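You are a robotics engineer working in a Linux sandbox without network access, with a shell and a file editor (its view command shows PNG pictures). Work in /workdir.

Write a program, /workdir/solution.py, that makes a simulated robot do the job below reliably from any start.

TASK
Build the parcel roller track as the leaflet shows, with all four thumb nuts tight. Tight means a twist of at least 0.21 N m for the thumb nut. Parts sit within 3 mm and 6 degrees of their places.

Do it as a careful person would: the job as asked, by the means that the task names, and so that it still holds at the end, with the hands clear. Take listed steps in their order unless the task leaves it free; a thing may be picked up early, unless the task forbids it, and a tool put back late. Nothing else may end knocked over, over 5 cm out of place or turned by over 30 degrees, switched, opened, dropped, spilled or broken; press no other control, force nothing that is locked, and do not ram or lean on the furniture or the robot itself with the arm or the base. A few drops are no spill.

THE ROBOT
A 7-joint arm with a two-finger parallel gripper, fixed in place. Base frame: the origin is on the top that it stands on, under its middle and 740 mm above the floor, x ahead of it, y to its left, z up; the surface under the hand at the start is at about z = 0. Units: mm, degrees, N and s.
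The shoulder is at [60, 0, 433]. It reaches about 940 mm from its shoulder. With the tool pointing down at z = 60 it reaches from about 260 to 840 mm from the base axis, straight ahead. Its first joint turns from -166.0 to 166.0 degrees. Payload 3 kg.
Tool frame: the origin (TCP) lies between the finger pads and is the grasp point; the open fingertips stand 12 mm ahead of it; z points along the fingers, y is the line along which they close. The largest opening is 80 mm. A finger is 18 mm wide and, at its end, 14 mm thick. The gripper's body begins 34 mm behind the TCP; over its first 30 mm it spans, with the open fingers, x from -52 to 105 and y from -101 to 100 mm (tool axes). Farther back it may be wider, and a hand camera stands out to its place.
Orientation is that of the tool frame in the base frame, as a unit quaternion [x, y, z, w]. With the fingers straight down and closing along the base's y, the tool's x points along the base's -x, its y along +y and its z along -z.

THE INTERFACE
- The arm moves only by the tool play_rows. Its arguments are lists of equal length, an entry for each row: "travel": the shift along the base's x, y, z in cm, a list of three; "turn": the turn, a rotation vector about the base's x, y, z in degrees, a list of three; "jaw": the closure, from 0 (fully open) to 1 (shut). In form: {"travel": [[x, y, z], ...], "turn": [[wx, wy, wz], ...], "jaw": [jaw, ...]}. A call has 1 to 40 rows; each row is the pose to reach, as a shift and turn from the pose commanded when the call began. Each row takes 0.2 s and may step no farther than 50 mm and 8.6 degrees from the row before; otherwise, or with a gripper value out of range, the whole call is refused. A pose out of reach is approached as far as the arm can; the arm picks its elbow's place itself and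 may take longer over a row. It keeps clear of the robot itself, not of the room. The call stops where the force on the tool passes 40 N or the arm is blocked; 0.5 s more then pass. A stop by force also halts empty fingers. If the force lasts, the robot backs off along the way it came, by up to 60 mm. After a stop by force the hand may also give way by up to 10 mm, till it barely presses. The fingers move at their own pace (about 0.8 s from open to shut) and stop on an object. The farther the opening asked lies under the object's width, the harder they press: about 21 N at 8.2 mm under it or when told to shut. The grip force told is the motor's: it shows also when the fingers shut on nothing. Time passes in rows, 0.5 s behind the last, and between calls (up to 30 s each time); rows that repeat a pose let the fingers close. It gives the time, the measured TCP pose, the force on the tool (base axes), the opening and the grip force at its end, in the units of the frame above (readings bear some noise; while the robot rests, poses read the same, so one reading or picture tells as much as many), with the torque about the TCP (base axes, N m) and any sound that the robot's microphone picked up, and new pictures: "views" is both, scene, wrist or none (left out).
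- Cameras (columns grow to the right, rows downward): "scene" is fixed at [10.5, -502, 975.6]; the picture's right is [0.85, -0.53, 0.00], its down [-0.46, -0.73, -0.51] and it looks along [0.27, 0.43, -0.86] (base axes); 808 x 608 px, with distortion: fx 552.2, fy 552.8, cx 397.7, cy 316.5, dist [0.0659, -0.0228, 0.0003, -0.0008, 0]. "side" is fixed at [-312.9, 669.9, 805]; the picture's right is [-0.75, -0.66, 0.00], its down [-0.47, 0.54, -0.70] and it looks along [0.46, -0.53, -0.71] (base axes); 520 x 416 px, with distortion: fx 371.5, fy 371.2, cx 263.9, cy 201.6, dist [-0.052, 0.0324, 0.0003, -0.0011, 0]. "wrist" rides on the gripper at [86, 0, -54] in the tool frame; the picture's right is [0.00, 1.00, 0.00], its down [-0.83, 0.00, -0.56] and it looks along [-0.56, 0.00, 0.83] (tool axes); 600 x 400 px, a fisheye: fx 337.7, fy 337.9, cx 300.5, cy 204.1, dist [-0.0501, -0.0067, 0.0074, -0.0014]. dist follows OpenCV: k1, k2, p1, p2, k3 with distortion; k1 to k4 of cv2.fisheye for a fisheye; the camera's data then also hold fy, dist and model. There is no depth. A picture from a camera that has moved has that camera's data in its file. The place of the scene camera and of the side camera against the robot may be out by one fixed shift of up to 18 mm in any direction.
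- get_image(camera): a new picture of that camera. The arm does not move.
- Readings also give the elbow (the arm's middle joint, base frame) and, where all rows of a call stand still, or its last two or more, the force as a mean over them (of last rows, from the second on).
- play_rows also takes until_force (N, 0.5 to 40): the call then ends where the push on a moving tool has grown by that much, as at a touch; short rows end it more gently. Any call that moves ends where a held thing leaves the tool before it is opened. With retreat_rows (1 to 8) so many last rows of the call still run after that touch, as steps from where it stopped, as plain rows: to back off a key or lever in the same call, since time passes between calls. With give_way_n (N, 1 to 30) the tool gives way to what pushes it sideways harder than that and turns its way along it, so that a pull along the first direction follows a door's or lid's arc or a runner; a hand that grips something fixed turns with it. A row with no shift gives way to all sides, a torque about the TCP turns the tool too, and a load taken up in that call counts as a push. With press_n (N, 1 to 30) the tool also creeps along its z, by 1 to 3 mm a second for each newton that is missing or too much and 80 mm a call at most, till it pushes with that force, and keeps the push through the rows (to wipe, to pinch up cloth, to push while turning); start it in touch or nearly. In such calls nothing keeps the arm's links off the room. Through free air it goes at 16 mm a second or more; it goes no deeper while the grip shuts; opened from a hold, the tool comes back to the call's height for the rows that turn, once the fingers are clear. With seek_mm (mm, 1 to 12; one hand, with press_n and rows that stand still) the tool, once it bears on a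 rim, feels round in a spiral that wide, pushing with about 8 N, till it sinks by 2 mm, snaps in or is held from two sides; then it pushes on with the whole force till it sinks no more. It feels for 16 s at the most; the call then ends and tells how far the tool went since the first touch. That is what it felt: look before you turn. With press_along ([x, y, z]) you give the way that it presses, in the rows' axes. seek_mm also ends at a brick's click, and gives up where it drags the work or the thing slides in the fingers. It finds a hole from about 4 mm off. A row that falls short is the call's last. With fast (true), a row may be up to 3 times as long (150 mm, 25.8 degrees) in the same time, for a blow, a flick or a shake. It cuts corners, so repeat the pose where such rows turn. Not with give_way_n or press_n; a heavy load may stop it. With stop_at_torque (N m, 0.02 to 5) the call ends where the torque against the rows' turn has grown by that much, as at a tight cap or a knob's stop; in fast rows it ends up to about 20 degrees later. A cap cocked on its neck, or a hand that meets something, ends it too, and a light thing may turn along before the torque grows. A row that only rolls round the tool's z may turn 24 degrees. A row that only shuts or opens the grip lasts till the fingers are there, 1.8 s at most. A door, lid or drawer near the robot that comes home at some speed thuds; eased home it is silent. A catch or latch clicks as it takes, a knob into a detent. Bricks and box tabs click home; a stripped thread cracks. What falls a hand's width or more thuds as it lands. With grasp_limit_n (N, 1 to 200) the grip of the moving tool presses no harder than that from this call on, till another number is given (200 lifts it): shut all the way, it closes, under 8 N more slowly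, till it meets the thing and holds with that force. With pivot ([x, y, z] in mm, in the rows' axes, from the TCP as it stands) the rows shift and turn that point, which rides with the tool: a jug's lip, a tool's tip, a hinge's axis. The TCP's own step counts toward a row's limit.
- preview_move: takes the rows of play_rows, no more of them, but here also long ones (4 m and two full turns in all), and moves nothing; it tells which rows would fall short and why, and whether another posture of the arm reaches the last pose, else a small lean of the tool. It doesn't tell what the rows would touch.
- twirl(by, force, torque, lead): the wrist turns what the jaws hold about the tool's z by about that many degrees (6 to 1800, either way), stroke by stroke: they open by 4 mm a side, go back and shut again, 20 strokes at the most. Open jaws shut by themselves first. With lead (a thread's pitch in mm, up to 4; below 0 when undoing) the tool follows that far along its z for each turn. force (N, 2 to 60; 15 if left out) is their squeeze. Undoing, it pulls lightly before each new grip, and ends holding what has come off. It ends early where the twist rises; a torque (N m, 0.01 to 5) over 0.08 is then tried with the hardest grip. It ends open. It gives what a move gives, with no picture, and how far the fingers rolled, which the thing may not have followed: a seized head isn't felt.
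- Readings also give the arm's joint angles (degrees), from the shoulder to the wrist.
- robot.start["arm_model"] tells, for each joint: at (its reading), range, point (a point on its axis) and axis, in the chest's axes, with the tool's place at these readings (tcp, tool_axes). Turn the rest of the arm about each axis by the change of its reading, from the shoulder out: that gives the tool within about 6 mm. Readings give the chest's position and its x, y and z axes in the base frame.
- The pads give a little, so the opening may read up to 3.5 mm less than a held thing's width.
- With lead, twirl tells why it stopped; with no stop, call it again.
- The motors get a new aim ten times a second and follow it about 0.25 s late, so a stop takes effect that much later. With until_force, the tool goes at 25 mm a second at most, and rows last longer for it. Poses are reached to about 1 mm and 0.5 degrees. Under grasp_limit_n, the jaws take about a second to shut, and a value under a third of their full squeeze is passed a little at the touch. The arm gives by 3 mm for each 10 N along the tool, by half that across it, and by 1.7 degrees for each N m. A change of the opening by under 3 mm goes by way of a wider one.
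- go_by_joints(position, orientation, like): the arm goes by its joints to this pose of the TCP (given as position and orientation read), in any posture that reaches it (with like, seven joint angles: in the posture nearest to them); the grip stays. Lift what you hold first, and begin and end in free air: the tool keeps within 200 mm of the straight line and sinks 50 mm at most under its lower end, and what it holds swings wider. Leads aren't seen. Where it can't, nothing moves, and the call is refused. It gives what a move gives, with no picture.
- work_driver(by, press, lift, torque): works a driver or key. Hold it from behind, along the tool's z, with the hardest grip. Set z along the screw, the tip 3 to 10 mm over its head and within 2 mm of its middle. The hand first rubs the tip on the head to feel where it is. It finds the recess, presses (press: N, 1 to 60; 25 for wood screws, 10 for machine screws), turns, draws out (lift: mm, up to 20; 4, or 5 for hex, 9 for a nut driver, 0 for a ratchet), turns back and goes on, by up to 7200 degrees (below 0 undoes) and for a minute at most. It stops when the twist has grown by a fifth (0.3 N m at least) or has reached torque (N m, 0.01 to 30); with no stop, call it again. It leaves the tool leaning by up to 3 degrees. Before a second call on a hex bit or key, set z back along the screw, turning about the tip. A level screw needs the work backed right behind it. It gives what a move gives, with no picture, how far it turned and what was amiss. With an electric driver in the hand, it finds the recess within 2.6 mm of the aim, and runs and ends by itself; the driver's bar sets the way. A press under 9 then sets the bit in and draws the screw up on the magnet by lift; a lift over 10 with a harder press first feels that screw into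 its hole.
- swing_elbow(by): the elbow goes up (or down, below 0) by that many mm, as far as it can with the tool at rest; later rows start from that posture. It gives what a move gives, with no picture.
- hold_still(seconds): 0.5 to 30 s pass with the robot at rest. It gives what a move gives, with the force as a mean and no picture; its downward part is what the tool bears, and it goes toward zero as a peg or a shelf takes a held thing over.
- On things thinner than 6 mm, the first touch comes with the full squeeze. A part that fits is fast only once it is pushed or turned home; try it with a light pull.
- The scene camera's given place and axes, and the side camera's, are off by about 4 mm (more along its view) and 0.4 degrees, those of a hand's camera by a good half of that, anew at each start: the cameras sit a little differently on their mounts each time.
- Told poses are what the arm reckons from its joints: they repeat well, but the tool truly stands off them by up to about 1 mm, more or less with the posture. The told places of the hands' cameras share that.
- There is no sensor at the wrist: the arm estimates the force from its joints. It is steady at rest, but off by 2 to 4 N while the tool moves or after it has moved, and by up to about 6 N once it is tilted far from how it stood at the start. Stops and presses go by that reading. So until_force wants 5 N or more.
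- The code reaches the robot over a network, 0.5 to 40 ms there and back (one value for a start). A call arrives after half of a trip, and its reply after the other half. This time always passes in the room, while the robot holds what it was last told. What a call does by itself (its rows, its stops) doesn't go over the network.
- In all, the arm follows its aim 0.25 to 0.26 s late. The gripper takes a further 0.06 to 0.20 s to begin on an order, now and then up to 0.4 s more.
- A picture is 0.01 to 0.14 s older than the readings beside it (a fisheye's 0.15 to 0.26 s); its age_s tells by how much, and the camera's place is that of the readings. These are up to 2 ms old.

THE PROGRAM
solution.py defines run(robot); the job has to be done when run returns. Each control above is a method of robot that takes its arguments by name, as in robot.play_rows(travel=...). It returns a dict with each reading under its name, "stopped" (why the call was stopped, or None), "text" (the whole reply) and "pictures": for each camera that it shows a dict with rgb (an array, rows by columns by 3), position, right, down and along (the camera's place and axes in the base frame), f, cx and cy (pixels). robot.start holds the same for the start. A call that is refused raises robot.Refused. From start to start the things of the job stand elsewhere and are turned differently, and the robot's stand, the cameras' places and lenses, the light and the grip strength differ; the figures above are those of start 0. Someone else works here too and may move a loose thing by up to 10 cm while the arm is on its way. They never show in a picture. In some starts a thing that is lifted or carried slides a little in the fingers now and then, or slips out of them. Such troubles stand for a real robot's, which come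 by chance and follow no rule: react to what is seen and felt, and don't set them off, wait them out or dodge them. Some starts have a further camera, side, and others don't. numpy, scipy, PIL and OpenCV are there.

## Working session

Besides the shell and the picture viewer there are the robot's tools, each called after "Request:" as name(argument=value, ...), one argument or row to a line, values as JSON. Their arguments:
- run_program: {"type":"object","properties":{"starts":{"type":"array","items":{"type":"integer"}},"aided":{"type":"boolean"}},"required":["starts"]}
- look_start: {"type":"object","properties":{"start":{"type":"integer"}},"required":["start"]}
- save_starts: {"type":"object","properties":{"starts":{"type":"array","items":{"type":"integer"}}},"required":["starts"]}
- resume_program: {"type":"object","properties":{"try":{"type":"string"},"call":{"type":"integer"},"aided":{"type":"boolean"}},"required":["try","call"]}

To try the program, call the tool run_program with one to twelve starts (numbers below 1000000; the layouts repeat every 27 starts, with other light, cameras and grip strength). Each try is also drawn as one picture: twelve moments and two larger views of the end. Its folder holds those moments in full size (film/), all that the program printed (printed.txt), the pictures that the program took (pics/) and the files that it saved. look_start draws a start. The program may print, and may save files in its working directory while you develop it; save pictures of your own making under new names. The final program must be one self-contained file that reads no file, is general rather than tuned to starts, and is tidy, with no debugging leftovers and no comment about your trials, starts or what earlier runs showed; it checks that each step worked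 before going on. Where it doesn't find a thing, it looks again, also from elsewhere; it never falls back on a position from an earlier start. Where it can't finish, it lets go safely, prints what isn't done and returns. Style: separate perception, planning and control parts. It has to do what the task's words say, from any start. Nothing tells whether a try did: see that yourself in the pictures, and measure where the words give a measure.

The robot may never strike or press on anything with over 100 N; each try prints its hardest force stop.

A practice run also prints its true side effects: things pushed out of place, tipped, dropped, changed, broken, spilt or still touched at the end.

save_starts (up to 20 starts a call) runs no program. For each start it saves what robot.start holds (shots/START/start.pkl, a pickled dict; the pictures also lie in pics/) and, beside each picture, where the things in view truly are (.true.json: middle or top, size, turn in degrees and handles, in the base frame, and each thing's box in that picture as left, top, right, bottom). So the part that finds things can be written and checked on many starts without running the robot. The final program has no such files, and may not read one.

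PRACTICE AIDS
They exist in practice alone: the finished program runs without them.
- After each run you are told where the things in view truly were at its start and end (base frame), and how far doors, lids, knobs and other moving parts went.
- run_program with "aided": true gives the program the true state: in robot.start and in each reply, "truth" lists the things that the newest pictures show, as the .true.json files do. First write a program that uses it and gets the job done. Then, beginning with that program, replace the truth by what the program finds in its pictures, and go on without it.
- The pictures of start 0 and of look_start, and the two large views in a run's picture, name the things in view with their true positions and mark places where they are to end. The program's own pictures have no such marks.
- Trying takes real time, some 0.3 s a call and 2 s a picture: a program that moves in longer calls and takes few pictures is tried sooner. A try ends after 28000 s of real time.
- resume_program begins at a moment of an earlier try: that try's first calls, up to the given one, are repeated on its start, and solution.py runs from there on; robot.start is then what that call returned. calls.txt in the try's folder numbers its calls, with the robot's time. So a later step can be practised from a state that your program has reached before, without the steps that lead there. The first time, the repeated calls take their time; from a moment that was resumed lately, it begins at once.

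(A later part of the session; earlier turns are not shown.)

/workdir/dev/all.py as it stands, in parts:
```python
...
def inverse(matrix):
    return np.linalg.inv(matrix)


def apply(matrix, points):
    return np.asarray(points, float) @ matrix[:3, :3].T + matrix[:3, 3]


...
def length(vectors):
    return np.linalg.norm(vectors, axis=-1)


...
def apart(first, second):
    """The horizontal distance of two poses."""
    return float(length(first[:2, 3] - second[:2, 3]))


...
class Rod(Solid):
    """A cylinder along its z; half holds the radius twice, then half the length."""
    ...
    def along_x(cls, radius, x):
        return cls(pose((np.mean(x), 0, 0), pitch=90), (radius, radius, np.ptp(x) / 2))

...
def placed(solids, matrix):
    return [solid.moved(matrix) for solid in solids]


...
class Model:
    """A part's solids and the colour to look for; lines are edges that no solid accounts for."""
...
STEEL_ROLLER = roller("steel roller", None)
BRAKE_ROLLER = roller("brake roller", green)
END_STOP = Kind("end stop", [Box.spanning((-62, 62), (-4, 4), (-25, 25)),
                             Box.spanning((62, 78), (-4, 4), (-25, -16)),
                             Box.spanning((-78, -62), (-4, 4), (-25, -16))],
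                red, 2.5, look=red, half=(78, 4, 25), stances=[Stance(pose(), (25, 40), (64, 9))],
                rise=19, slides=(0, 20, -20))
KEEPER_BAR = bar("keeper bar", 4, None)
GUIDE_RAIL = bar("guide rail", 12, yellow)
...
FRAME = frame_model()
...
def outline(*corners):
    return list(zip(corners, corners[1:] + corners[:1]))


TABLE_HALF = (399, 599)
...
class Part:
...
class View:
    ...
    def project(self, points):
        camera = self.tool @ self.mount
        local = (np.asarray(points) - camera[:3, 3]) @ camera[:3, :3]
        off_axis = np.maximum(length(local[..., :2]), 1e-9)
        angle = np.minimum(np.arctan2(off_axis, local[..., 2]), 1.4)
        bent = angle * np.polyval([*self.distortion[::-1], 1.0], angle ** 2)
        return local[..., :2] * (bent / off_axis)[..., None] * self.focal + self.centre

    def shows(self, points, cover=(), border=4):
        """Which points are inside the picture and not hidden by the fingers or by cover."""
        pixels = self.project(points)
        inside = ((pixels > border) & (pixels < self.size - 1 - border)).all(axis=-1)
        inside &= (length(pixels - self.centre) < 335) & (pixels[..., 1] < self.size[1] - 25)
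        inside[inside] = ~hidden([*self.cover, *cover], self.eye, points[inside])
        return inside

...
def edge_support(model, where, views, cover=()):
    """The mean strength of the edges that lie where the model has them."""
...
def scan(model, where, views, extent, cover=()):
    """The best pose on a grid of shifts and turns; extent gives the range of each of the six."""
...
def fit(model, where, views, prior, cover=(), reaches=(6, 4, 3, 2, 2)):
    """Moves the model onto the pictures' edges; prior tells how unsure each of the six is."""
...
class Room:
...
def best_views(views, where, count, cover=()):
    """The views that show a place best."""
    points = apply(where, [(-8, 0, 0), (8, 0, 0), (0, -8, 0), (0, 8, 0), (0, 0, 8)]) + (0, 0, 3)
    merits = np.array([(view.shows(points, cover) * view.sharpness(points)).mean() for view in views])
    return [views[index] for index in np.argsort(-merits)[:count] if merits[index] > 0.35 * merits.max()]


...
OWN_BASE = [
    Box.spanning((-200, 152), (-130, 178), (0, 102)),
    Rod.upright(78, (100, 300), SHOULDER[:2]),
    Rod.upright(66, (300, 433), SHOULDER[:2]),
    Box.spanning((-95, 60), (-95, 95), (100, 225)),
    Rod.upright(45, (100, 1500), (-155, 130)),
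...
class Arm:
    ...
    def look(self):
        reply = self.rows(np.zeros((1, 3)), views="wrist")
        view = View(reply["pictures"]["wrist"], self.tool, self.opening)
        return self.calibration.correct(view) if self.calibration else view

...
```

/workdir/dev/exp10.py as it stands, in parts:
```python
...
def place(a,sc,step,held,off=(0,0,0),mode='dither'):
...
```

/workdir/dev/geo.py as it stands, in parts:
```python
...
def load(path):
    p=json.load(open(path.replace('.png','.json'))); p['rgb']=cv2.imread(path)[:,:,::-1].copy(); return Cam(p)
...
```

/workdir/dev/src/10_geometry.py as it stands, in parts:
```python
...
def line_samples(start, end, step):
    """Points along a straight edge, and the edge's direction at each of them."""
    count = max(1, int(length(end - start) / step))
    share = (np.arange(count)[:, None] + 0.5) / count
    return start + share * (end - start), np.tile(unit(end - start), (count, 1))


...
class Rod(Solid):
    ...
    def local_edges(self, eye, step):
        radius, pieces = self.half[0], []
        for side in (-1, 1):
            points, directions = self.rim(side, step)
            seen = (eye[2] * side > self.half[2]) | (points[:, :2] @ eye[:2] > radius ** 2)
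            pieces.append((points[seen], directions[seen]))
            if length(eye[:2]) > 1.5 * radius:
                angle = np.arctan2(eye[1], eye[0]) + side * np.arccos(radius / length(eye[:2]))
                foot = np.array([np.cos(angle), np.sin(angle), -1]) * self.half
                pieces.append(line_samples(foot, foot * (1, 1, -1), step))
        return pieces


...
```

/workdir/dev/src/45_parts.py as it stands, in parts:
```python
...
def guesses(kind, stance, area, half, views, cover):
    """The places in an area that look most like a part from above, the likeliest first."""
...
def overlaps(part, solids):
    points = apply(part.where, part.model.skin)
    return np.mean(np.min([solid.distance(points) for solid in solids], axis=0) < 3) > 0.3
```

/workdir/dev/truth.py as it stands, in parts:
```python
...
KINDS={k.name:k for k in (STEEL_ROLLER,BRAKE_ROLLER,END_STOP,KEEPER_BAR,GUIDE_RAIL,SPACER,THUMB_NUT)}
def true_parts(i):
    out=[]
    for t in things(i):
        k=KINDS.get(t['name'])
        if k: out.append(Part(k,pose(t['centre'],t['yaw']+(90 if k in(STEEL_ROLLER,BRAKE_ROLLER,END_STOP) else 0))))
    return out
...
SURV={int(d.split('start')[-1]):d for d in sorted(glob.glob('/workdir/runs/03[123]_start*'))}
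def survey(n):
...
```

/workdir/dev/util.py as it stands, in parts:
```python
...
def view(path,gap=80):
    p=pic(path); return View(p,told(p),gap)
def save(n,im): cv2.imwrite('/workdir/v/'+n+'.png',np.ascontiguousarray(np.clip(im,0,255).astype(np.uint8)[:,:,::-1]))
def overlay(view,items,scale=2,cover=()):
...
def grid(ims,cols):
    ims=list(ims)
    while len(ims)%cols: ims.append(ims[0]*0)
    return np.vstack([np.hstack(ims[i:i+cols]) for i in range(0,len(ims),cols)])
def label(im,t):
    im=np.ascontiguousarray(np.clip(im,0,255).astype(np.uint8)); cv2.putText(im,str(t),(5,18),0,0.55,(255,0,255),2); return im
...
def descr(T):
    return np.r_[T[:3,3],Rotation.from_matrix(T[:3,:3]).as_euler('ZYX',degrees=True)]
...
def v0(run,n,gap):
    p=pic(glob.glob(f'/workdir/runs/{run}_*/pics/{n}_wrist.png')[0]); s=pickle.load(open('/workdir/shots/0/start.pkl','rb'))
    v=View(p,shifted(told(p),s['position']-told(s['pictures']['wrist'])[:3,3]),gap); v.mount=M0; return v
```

```bash
cd /workdir/dev; cat >> src/45_parts.py <<'E'


def leeway(kind, stance, shift, turn):
    """The range of each of a part's six shifts and turns, given those of its place on the table."""
    rise, slope = np.ptp(stance.heights) / 2, np.degrees(np.ptp(stance.heights) / 3 / kind.half[0])
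    turns = (0, 0, 0) if stance.outline[0] == stance.outline[1] else (0, 0 if kind.is_ring else slope, turn)
    to_part = np.abs(stance.turn[:3, :3].T)
    return np.r_[to_part @ (shift, shift, rise), to_part @ turns]


def likeness(part, views, cover):
    """How much of a part's skin has the look of its kind."""
    points = apply(part.where, part.model.skin)
    shares = [part.model.look(view.image)[tuple(np.int32(view.project(points[view.shows(points, cover)]) + 0.5).T[::-1])] for view in views]
    return float(np.mean(np.concatenate(shares + [[0]])))


def examine(kind, stance, where, views, cover, shift=7.0):
    """Fits a part to the views that show it best, from a rough place."""
    views = best_views(views, where, 3, cover)
    extent = leeway(kind, stance, shift, np.degrees(shift / max(kind.half[0], 20)))
    rough = scan(kind, where, views, extent * (1, 1, 1, 1, 0, 1), cover)
    found = fit(kind, rough, views, np.minimum(extent, 4), cover)
    return found, views
E
cat > t24.py <<'E'
from truth import *
import sys
R=pickle.load(open('rooms2.pkl','rb'))
kinds=[KINDS[k] for k in sys.argv[1].split(',')]; si=int(sys.argv[2])
for n in map(int,sys.argv[3:]) if len(sys.argv)>3 else SURV:
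    _,vs=survey(n); room=Room(*R[n][:2]); F=R[n][2]; tp=true_parts(n%27)
    for k in kinds:
        t=time.time(); known=placed(FRAME.solids,F)+OWN_BASE+[s for p in tp if p.model is not k and p.model.half[0]>=k.half[0] for s in p.solids]
        g=guesses(k,k.stances[si],room.table,TABLE_HALF,vs,room.cover); out=[]
        for sc,w in g:
            if overlaps(Part(k,w),known): continue
            f,bv=examine(k,k.stances[si],w,vs,room.cover+placed(FRAME.solids,F)); w=f.where
            d=min([length(w[:3,3]-p.where[:3,3]) for p in tp if p.model is k]+[99])
            out.append(f'{sc*100:.0f}/{f.support*100:.0f}/{likeness(Part(k,w),bv,room.cover)*100:.0f}'+(f'*{d:.0f}' if d<25 else ''))
            if d<25: known+=Part(k,w).solids
            if len(out)>={END_STOP:3,KEEPER_BAR:4,GUIDE_RAIL:3,BRAKE_ROLLER:3}.get(k,7): break
        print(n,' '.join(out),round(time.time()-t,1))
E
(python3 t24.py 'steel roller' 0 > o1 &  python3 t24.py spacer 0 > o2; wait); cat o1 o2
```

```text
54 67/44/80*3 65/43/83*2 64/45/84*3 35/38/81*6 32/44/82*2 30/26/37 16/0/0 3.5
55 74/51/91*2 74/51/95*2 72/53/94*2 62/48/97*6 34/43/68*4 27/29/33 16/0/0 3.3
56 76/51/93*1 69/44/95*8 60/42/97*2 58/41/96*3 35/33/80*4 24/0/0 19/20/47 3.5
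57 61/55/96*2 60/47/86*8 43/43/91*4 43/58/87*2 37/43/96*2 21/28/36 20/27/37 3.5
58 67/49/87*2 62/52/87*2 61/48/86*2 33/46/86*2 32/51/85*2 14/15/56 14/0/0 3.3
59 72/48/94*2 70/48/94*3 67/46/94*4 50/37/66*14 42/49/93*1 19/0/0 17/0/0 3.2
60 70/49/95*3 69/49/93*3 68/47/70*11 50/53/88*2 49/51/97*2 21/0/0 15/0/0 3.2
61 70/46/88*2 55/54/81*1 54/51/94*1 50/36/89*8 43/44/95*2 19/0/0 18/0/0 3.1
62 61/56/74*2 58/54/74*2 50/55/73*2 30/31/85*8 26/16/40 25/50/38*7 15/34/50 3.5
63 66/52/79*2 62/42/74*10 61/40/61*9 59/49/75*2 32/40/70*7 19/17/58 15/0/0 3.4
64 71/47/93*1 70/45/90*3 63/59/89*1 61/44/95*6 57/41/96*4 20/0/0 18/14/41 3.4
65 70/47/95*1 70/39/94*6 51/41/76*9 44/34/96*6 37/39/86*4 18/0/0 16/16/35 3.2
66 66/52/88*1 63/50/86*1 60/47/88*1 36/48/86*2 35/33/86*6 24/0/0 16/0/0 3.1
67 83/61/97*2 82/61/97*2 76/63/95*2 76/55/97*3 40/51/97*1 26/0/0 25/25/41 3.3
68 69/40/92*5 64/38/90*6 37/28/80*9 35/40/88*3 32/36/89*5 18/0/0 14/18/56 3.3
69 76/54/91*2 71/52/91*8 69/44/86*9 46/54/96*3 43/37/79*4 33/31/38 33/30/38 3.7
70 61/55/75*1 60/52/77*1 57/55/77*2 29/35/76*4 25/42/73*3 20/0/0 16/30/53 3.4
71 67/36/90*5 63/38/82*2 53/45/97*3 38/39/92*2 37/40/91*4 14/0/0 13/27/60 3.3
72 63/47/86*1 63/51/86*0 63/52/88*2 59/45/80*2 33/47/79*1 27/29/37 17/0/0 3.4
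73 71/44/94*5 70/43/94*4 68/43/95*1 45/44/94*2 43/42/93*1 21/29/30 19/0/0 3.4
74 66/46/91*3 53/49/93*3 51/47/87*7 47/56/81*3 46/36/75*5 18/30/26 17/16/44 3.4
75 67/47/90*5 67/47/90*5 64/49/89*4 39/56/90*3 37/50/90*1 17/0/0 14/29/31 3.3
76 84/48/96*3 81/45/95*5 79/49/96*3 57/42/96*2 49/35/83*9 20/29/77 18/0/0 3.2
77 77/64/90*2 76/65/94*1 73/64/85*2 39/48/95*2 36/42/94*11 20/0/0 20/0/0 3.2
78 76/53/94*1 74/54/93*5 73/54/90*1 46/45/97*2 37/49/86*3 21/0/0 19/26/39 3.5
79 69/57/85*1 67/51/86*1 44/52/87*7 33/47/82*2 33/53/78*1 19/0/0 18/18/42 3.6
80 75/44/93*2 74/45/97*3 71/46/87*2 69/43/94*1 48/39/92*6 19/35/25 18/21/37 3.8
54 54/51/24 49/53/24*1 28/62/33*1 27/46/16*2 24/13/34 20/20/17 20/0/0 1.8
55 54/62/32 41/59/28*1 37/57/21*1 29/0/0 26/0/0 25/68/38*2 25/11/35 1.6
56 45/49/18*1 42/50/31*2 40/24/43 30/63/34 29/27/43 26/29/32 25/24/28 1.7
57 58/66/32*0 55/59/23 54/59/32*2 38/55/28*1 15/12/22 14/35/-19 14/18/28 1.8
58 68/55/29*1 48/55/23 44/64/32*1 44/51/25*1 18/18/25 15/8/27 15/6/15 1.7
59 62/60/35*1 56/54/26*1 53/54/26 49/62/32*1 20/20/21 17/20/11 16/41/4 1.7
60 63/58/26*1 63/59/26 58/59/28*3 51/56/27*2 22/27/19 20/12/27 19/0/0 1.7
61 65/65/38*2 58/54/29*0 33/55/23*3 33/60/33 27/11/35 21/32/47 19/24/14 1.8
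62 68/57/36*1 54/60/32*2 44/52/20 41/56/20*1 27/46/0 24/28/28 21/30/23 1.8
63 58/56/29*1 56/56/26*1 56/59/33 50/54/24*1 34/30/17 34/23/15 26/32/23 1.9
64 64/59/29 63/54/26*0 40/63/39*1 26/61/33*1 23/28/30 23/11/38 18/9/21 1.8
65 47/59/38*0 47/59/30*1 33/46/19 31/48/23*1 19/11/28 16/23/2 16/18/11 1.9
66 57/61/30*3 56/54/26 50/57/26*2 43/50/21*4 22/11/35 17/28/1 17/33/-18 1.9
67 64/62/30*2 57/61/28*1 51/56/33 48/60/29*2 22/21/4 19/18/7 18/21/11 1.8
68 47/57/34 36/43/19*2 34/46/20*1 27/54/31*2 18/58/-9 18/18/18 15/22/41 1.8
69 73/62/27 70/58/27*0 54/58/26*1 35/58/19*0 23/10/33 21/18/27 20/9/17 1.8
70 72/55/27*1 51/54/26*1 48/53/33 38/60/32*1 29/26/-3 26/0/0 24/35/38 1.8
71 45/48/25*2 45/51/21*3 33/54/34 28/45/21*2 24/45/0 20/75/0 19/14/24 1.8
72 63/53/25*2 58/58/29 50/53/26*1 39/66/33*1 24/21/-27 22/33/-17 17/17/5 1.8
73 38/49/25*1 34/45/18*2 34/51/18 32/43/15*1 17/18/11 15/30/39 15/23/15 1.8
74 60/56/27*3 55/54/24*3 54/52/22*3 31/52/23 25/21/5 25/26/-10 20/33/38 1.8
75 65/59/27*2 58/58/25 51/53/23*2 44/64/34*2 24/25/3 21/14/35 19/23/19 1.8
76 38/47/22*3 37/48/14 37/51/21*4 31/47/20*3 23/72/0 20/27/26 18/27/-3 1.8
77 72/60/34 54/67/28*4 41/57/26*2 37/34/31*6 31/35/-6 27/32/34 24/42/13 1.6
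78 74/68/39 54/60/27*1 51/60/26*2 26/23/21 23/65/34*1 21/10/32 19/31/32 1.7
79 83/63/32*1 61/64/38 53/54/20*1 42/67/39*1 36/25/10 29/18/22 24/21/-3 1.7
80 50/53/22*2 49/52/26*1 42/52/21 35/52/29*2 35/23/13 25/13/30 25/23/16 1.8
```

```bash
cd /workdir/dev; cat > t25.py <<'E'
from truth import *
import sys
R=pickle.load(open('rooms2.pkl','rb')); k=KINDS[sys.argv[1]]; ims=[]
for n in map(int,sys.argv[3:]):
    _,vs=survey(n); room=Room(*R[n][:2]); F=R[n][2]; tp=true_parts(n%27)
    for sc,w in guesses(k,k.stances[0],room.table,TABLE_HALF,vs,room.cover):
        p=min([p for p in tp if p.model is k],key=lambda p:apart(p.where,w))
        if apart(p.where,w)>20 or not hasattr(p,'model') or getattr(p,'done',0): continue
        p.done=1
        f,bv=examine(k,k.stances[0],w,vs,room.cover+placed(FRAME.solids,F)); d=length(f.where[:3,3]-p.where[:3,3])
        if d<float(sys.argv[2]): continue
        print(n,descr(inverse(p.where)@f.where).round(1),p.where[:3,3],round(f.support,2),round(edge_support(k,p.where,bv),2))
        for v in bv[:2]:
            u=v.project(p.where[:3,3]); im=overlay(v,[(k,f.where)],2); ims.append(label(cv2.getRectSubPix(im,(380,380),tuple(map(float,2*u))),n))
save('a',grid(ims[:15],5))
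E
python3 t25.py 'steel roller' 5 63 65 68 77
```

```text
63 [  1.2   0.  -10.3  -0.    1.   -0. ] [310. 450.  23.] 0.42 0.41
63 [ 1.1 -1.2 -8.4  0.5  0.5  0. ] [410. 450.  23.] 0.4 0.42
63 [   0.1   -1.3   -7.1 -179.5   -0.9    0. ] [ 85. 420.  15.] 0.4 0.36
65 [-0.1  0.8 -5.5  0.3  0.  -0. ] [360. 550.  23.] 0.39 0.32
65 [  -1.3    8.7    1.2 -178.7    1.9    0. ] [ 96. 375.  15.] 0.41 0.42
65 [-0.7  3.8 -4.9  2.5  2.5  0. ] [ 49. 583.  15.] 0.34 0.32
68 [-0.3 -0.1 -5.   0.1  0.3 -0. ] [410. 600.  23.] 0.4 0.36
68 [-0.1  0.9 -5.6  0.2 -0.2  0. ] [360. 600.  23.] 0.38 0.31
68 [-1.2  8.6  2.4  1.4  0.2  0. ] [ 74. 623.  15.] 0.28 0.19
77 [-1.6  7.4 -8.6 -1.5 -1.2 -0. ] [-11. 644.  15.] 0.42 0.42
```

View /workdir/v/a.png

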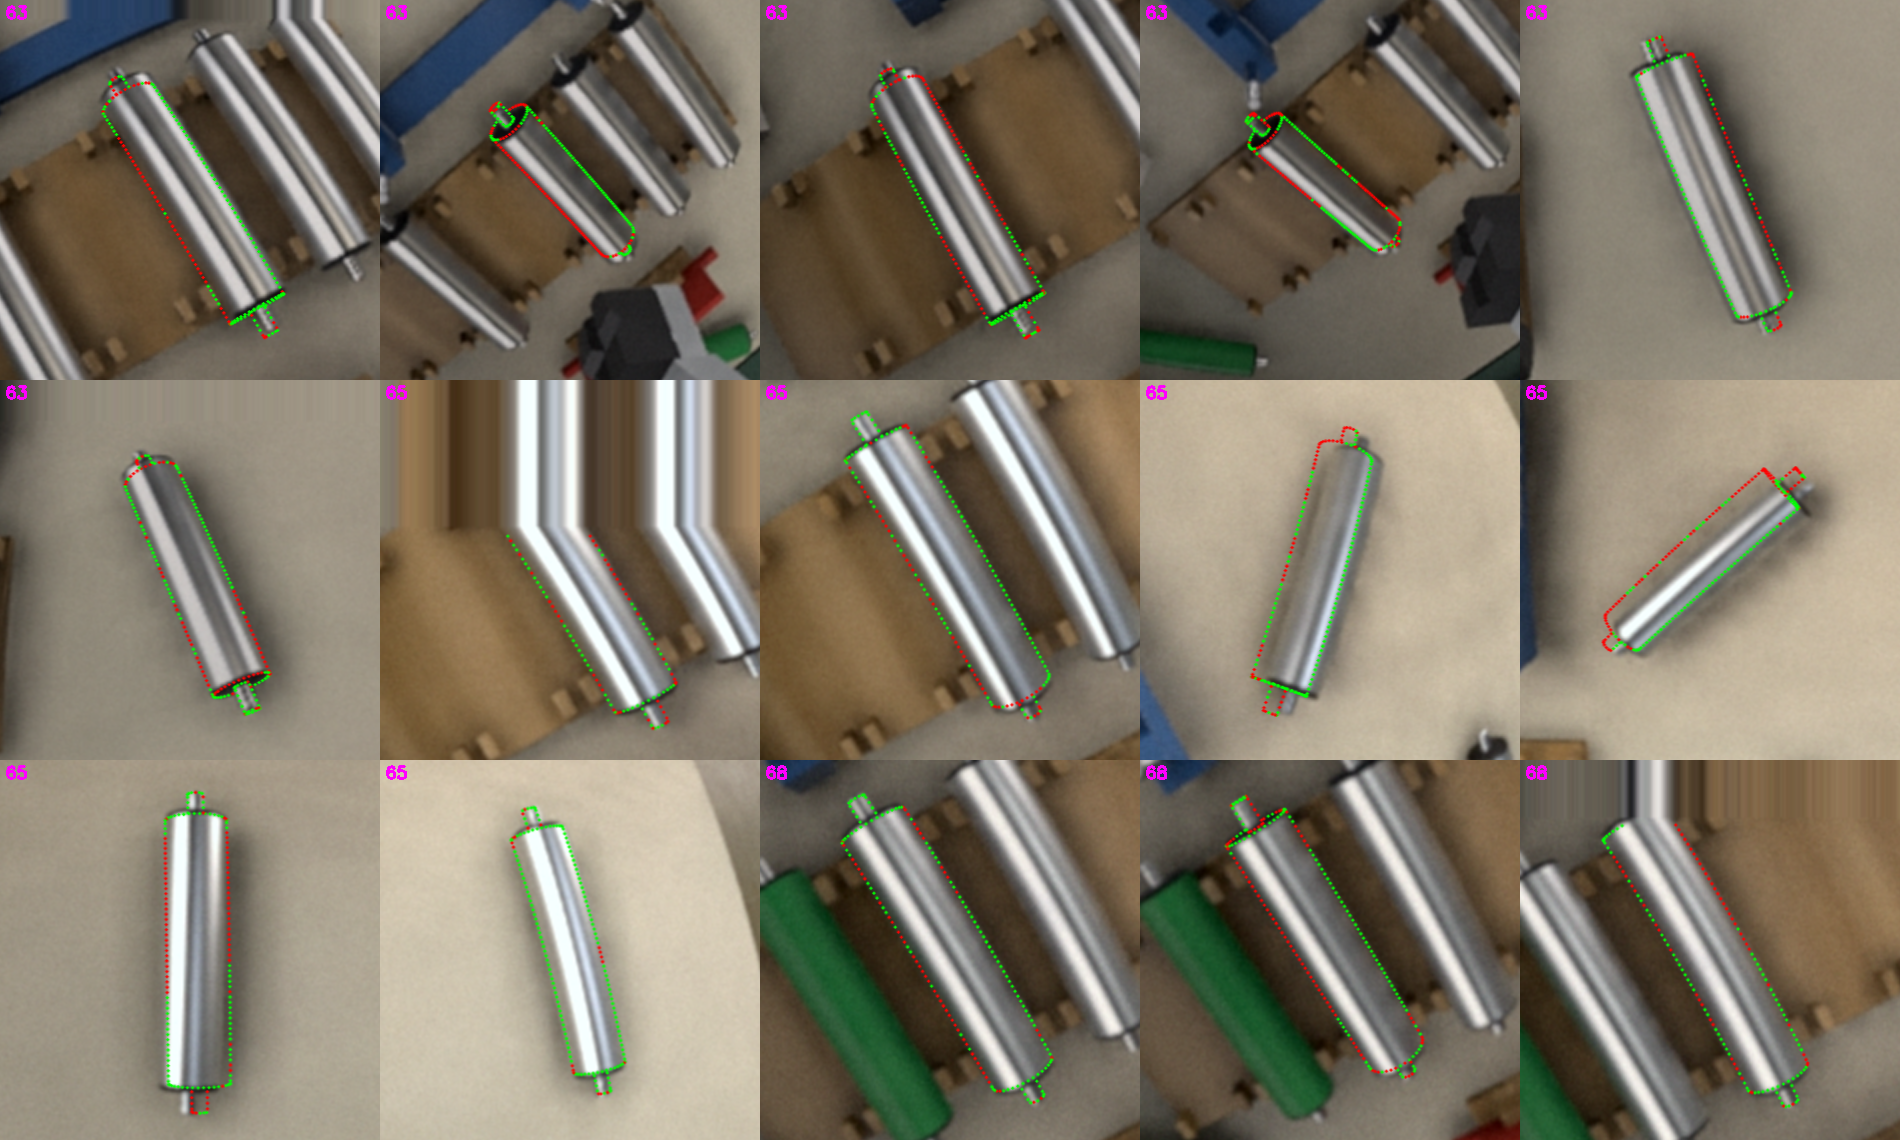

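```bash
cd /workdir/dev; ls ../runs | head -100 | tr '\n' ' '; ls ../runs/006_start0/pics | tr '\n' ' '; head -30 ../runs/006_start0/calls.txt | cut -c1-150
```

```text
003_start0 004_start0 005_start1 005_start13 006_start0 007_start0 008_start0 009_start0 010_start0 011_start27 011_start29 011_start30 011_start31 011_start32 011_start34 011_start35 011_start38 011_start39 012_start44 012_start46 012_start47 012_start50 012_start51 012_start53 013_start0 013_start28 014_start0 015_start0 016_start0 017_start0 018_start0 019_start0 020_start0 021_start0 022_start0 023_start0 024_start0 025_start0 026_start0 027_start0 028_start0 029_start0 030_start0 031_start54 031_start55 031_start56 031_start57 031_start58 031_start59 031_start60 031_start61 031_start62 032_start63 032_start64 032_start65 032_start66 032_start67 032_start68 032_start69 032_start70 032_start71 033_start72 033_start73 033_start74 033_start75 033_start76 033_start77 033_start78 033_start79 033_start80 000_scene.json 000_scene.png 000_side.json 000_side.png 000_wrist.json 000_wrist.png 010_wrist.json 010_wrist.png 013_wrist.json 013_wrist.png 018_wrist.json 018_wrist.png 023_wrist.json 023_wrist.png 026_wrist.json 026_wrist.png 028_wrist.json 028_wrist.png 032_wrist.json 032_wrist.png 035_wrist.json 035_wrist.png 041_wrist.json 041_wrist.png 046_wrist.json 046_wrist.png 048_wrist.json 048_wrist.png 050_wrist.json 050_wrist.png 054_wrist.json 054_wrist.png 058_wrist.json 058_wrist.png 063_wrist.json 063_wrist.png 068_wrist.json 068_wrist.png 070_wrist.json 070_wrist.png 072_wrist.json 072_wrist.png 076_wrist.json 076_wrist.png 080_wrist.json 080_wrist.png 086_wrist.json 086_wrist.png 091_wrist.json 091_wrist.png 093_wrist.json 093_wrist.png 095_wrist.json 095_wrist.png 099_wrist.json 099_wrist.png 102_wrist.json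 102_wrist.png 1 1.9 s go_by_joints
2 3.2 s play_rows
3 5.8 s play_rows
4 6.9 s play_rows
5 8.6 s play_rows
6 10.4 s go_by_joints
7 11.3 s play_rows
8 12.1 s play_rows
9 13.6 s play_rows
10 14.6 s play_rows
11 15.3 s play_rows
12 17.2 s play_rows
13 19.6 s go_by_joints
14 20.6 s play_rows
15 21.3 s play_rows
16 22.7 s play_rows
17 26.2 s play_rows
18 27.2 s play_rows
19 27.9 s play_rows
20 29.1 s play_rows
21 29.8 s play_rows
22 31.0 s play_rows
23 31.7 s play_rows
24 34.3 s go_by_joints
25 35.5 s play_rows
26 36.3 s play_rows
27 37.8 s play_rows
28 38.7 s play_rows
29 39.5 s play_rows
30 41.4 s play_rows
```

```bash
cd /workdir/dev; cat > t26.py <<'E'
from truth import *
ims=[]
for n in ('010','032','054','076'):
    v=v0('006',n,36); ims.append(label(cv2.resize(v.image,None,fx=1.5,fy=1.5,interpolation=cv2.INTER_CUBIC),n))
save('a',grid(ims,2))
E
python3 t26.py
```

```text
(no output)
```

View /workdir/v/a.png

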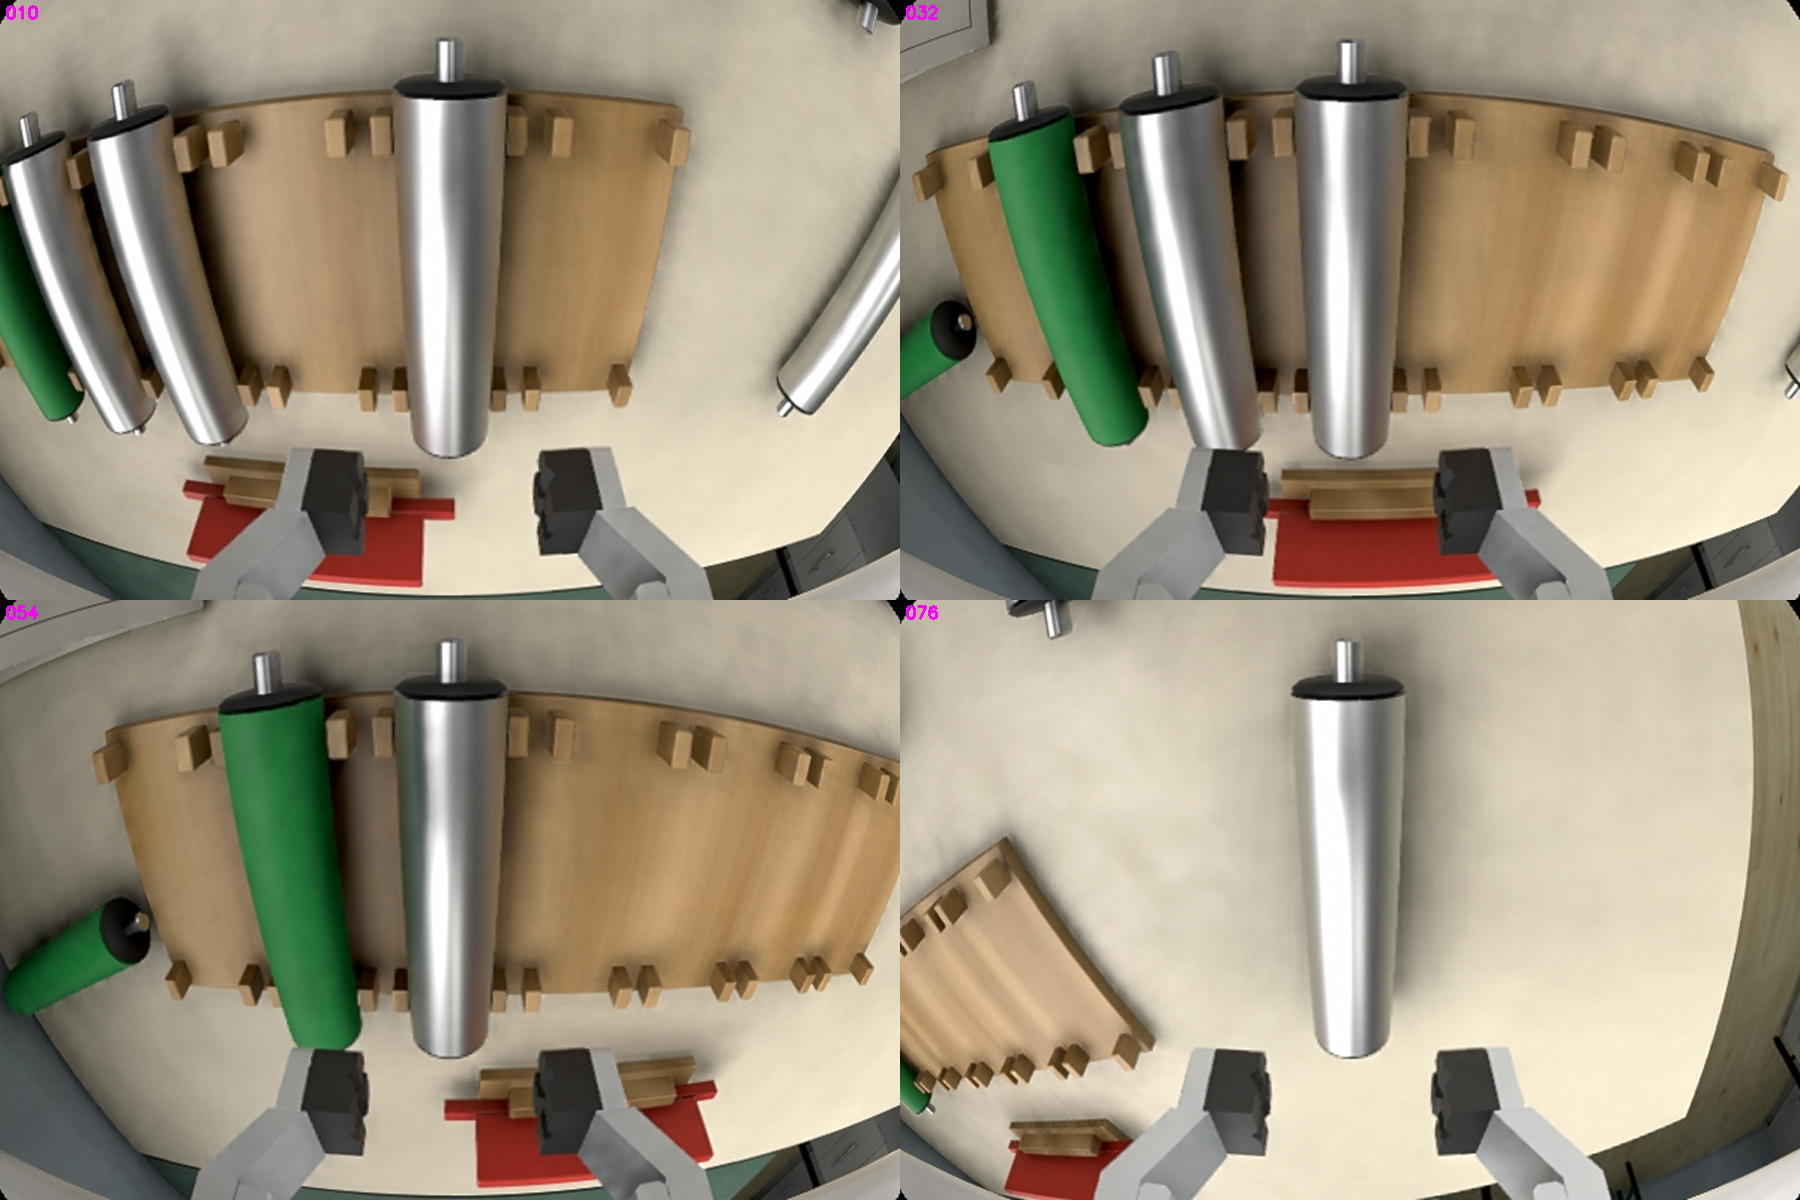

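```bash
cd /workdir/dev; cat > t26.py <<'E'
from truth import *
ims=[]
def R(a,b=15,c=64): return Model('r',[Rod.along_x(15,(-a,a)),Rod.along_x(3.8,(66,78)),Rod.along_x(3.8,(-78,-66))],None,1.5)
for n in ('010','076'):
    v=v0('006',n,36); p=min([p for p in true_parts(0) if p.model is STEEL_ROLLER],key=lambda p:apart(p.where,v.tool))
    for a in (61,62,63,64):
        f=fit(R(a),p.where,[v],(3,3,.01,0,.01,2)); print(n,a,descr(inverse(p.where)@f.where),round(f.support,2))
    f=fit(R(62),p.where,[v],(3,3,.01,0,.01,2)); im=overlay(v,[(R(62),f.where)],8)
    for x in (-68,68):
        u=v.project(apply(f.where,(x,0,0))); ims.append(cv2.getRectSubPix(im,(700,500),tuple(map(float,8*u))))
save('a',grid(ims,2))
E
python3 t26.py
```

```text
010 61 [ 1.19  0.1  -0.   -0.03 -0.    0.  ] 0.52
010 62 [-0.05  0.09  0.   -0.05 -0.    0.  ] 0.51
010 63 [-0.32  0.1  -0.   -0.04 -0.    0.  ] 0.56
010 64 [ 0.59  0.09 -0.   -0.05  0.   -0.  ] 0.55
076 61 [ 1.85  0.43 -0.    0.42  0.   -0.  ] 0.43
076 62 [-0.81  0.41 -0.    0.41 -0.   -0.  ] 0.45
076 63 [ 0.22  0.42 -0.    0.43 -0.   -0.  ] 0.49
076 64 [-0.06  0.41 -0.    0.4  -0.   -0.  ] 0.47
```

View /workdir/v/a.png

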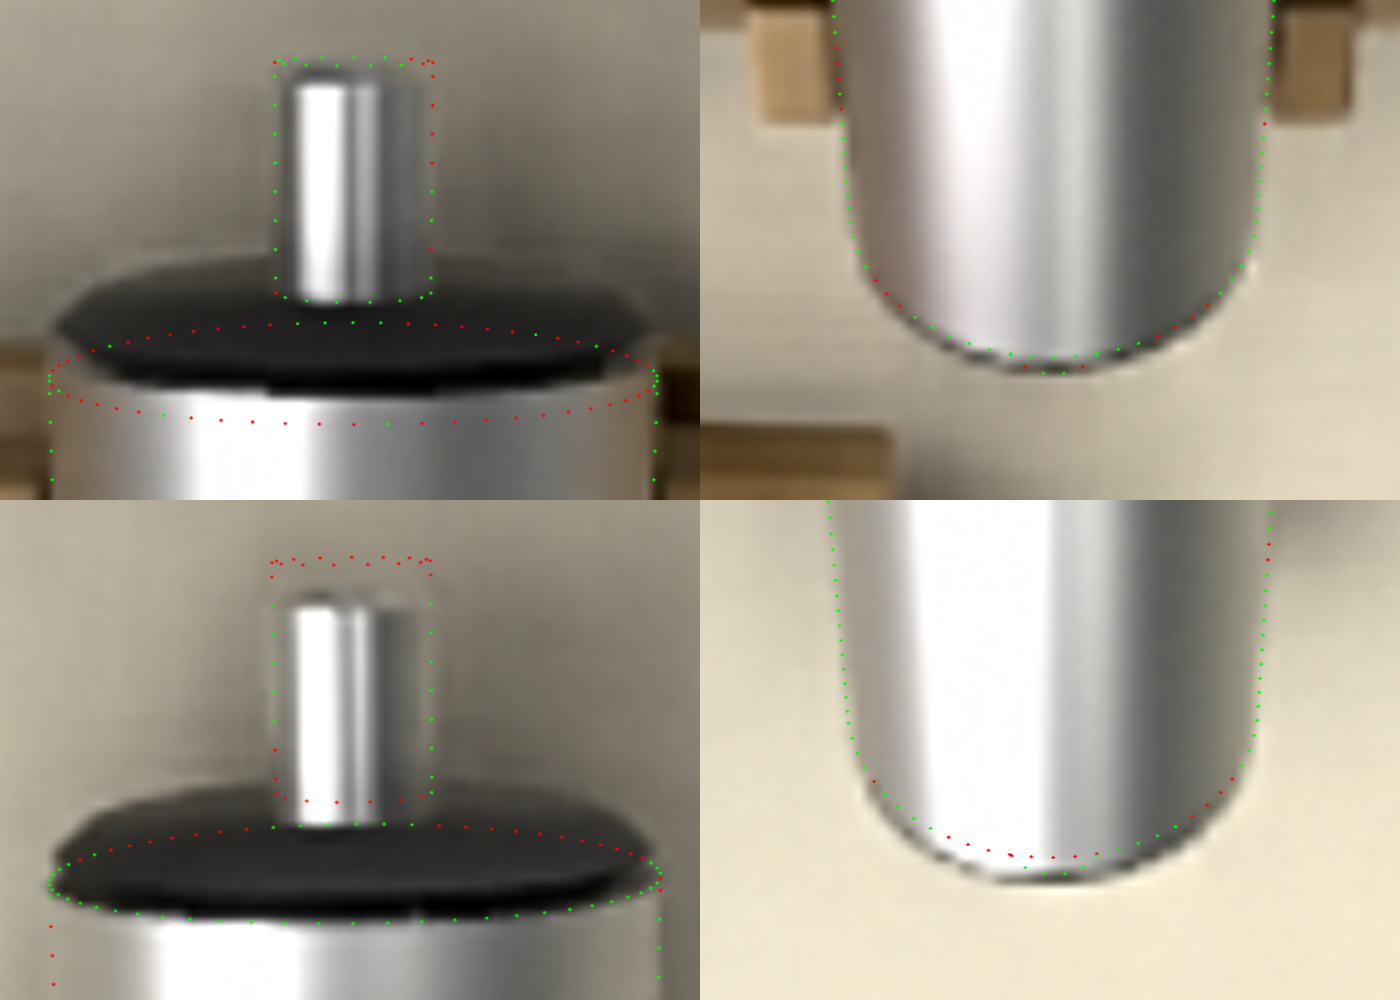

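```bash
cd /workdir/dev; python3 - <<'E'
s=open('src/10_geometry.py').read()
s=s.replace("pieces.append(line_samples(foot, foot * (1, 1, -1), step))","pieces.append(line_samples(foot, foot * (1, 1, -1), max(step, self.half[2] / 10)))")
open('src/10_geometry.py','w').write(s)
E
cat > t26.py <<'E'
from truth import *
ims=[]
def R(a,b,r,c,e): return Model('r',[Rod.along_x(15,(-a,a))]+[s for k in (1,-1) for s in (Rod.along_x(r,(k*a,k*b)),Rod.along_x(3.8,(k*c,k*e)))],None,1.5)
V=[]
for n in ('010','032','054','076'):
    v=v0('006',n,36); p=min([p for p in true_parts(0) if p.model is STEEL_ROLLER],key=lambda p:apart(p.where,v.tool)); V.append((v,p))
for par in [(63,65,14.4,66,77.5),(63,65,15,66,77.5),(63,64.5,14.8,66,77.5),(63,65,14.8,66,78),(63,65,14.8,65.5,77.5),(63.3,65,14.8,66,77.5),(62.7,65,14.8,66,77.5),(63,65.5,14.8,66,77.5)]:
    fs=[fit(R(*par),p.where,[v],(3,3,3,0,2,2)) for v,p in V]
    print(par,[round(f.support,2) for f in fs],[descr(inverse(p.where)@f.where)[[0,2,4]].round(1) for f,(v,p) in zip(fs,V)])
m=R(63,65,14.8,66,77.5)
for v,p in V[::3]:
    f=fit(m,p.where,[v],(3,3,3,0,2,2)); im=overlay(v,[(m,f.where)],8)
    for x in (-68,68):
        u=v.project(apply(f.where,(x,0,0))); ims.append(cv2.getRectSubPix(im,(700,400),tuple(map(float,8*u))))
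save('a',grid(ims,2))
E
python3 t26.py
```

```text
(63, 65, 14.4, 66, 77.5) [0.54, 0.53, 0.56, 0.55] [array([-0.1, -0.2, -0.3]), array([-0. , -0.2, -0.5]), array([-0.1, -0.3, -0.3]), array([ 0.5, -0.4, -0.4])]
(63, 65, 15, 66, 77.5) [0.54, 0.54, 0.56, 0.57] [array([-0. , -0.9, -0.4]), array([ 0.6, -1.9, -1.2]), array([ 0.6, -2.2, -1.1]), array([ 1.3, -2.4, -1.4])]
(63, 64.5, 14.8, 66, 77.5) [0.59, 0.59, 0.61, 0.6] [array([-0.1, -0.4, -0.2]), array([-0.1, -0.4, -0.3]), array([-0.1, -0.6, -0.3]), array([ 0.7, -0.9, -0.6])]
(63, 65, 14.8, 66, 78) [0.54, 0.54, 0.56, 0.55] [array([ 0.1, -1.1, -0.6]), array([ 0.1, -0.9, -0.5]), array([-0. , -0.9, -0.3]), array([ 0.6, -1. , -0.5])]
(63, 65, 14.8, 65.5, 77.5) [0.53, 0.52, 0.54, 0.54] [array([-0.4, -0.2,  0.1]), array([ 0.1, -0.8, -0.5]), array([ 0.3, -1.6, -0.7]), array([ 1.2, -2.1, -1.3])]
(63.3, 65, 14.8, 66, 77.5) [0.57, 0.56, 0.59, 0.59] [array([ 0.1, -0.6,  0. ]), array([ 0.5, -1.1, -0.4]), array([ 0.4, -1.4, -0.3]), array([ 1.1, -1.5, -0.5])]
(62.7, 65, 14.8, 66, 77.5) [0.53, 0.53, 0.55, 0.55] [array([-0. , -1.1, -0.9]), array([ 0.6, -2.2, -1.8]), array([ 0.1, -1.5, -0.9]), array([ 1.2, -2.4, -1.8])]
(63, 65.5, 14.8, 66, 77.5) [0.52, 0.53, 0.55, 0.55] [array([-0.3, -0.4,  0.1]), array([-0.1, -0.5, -0.1]), array([-0.3, -0.6,  0.2]), array([ 0.4, -0.6, -0.1])]
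```

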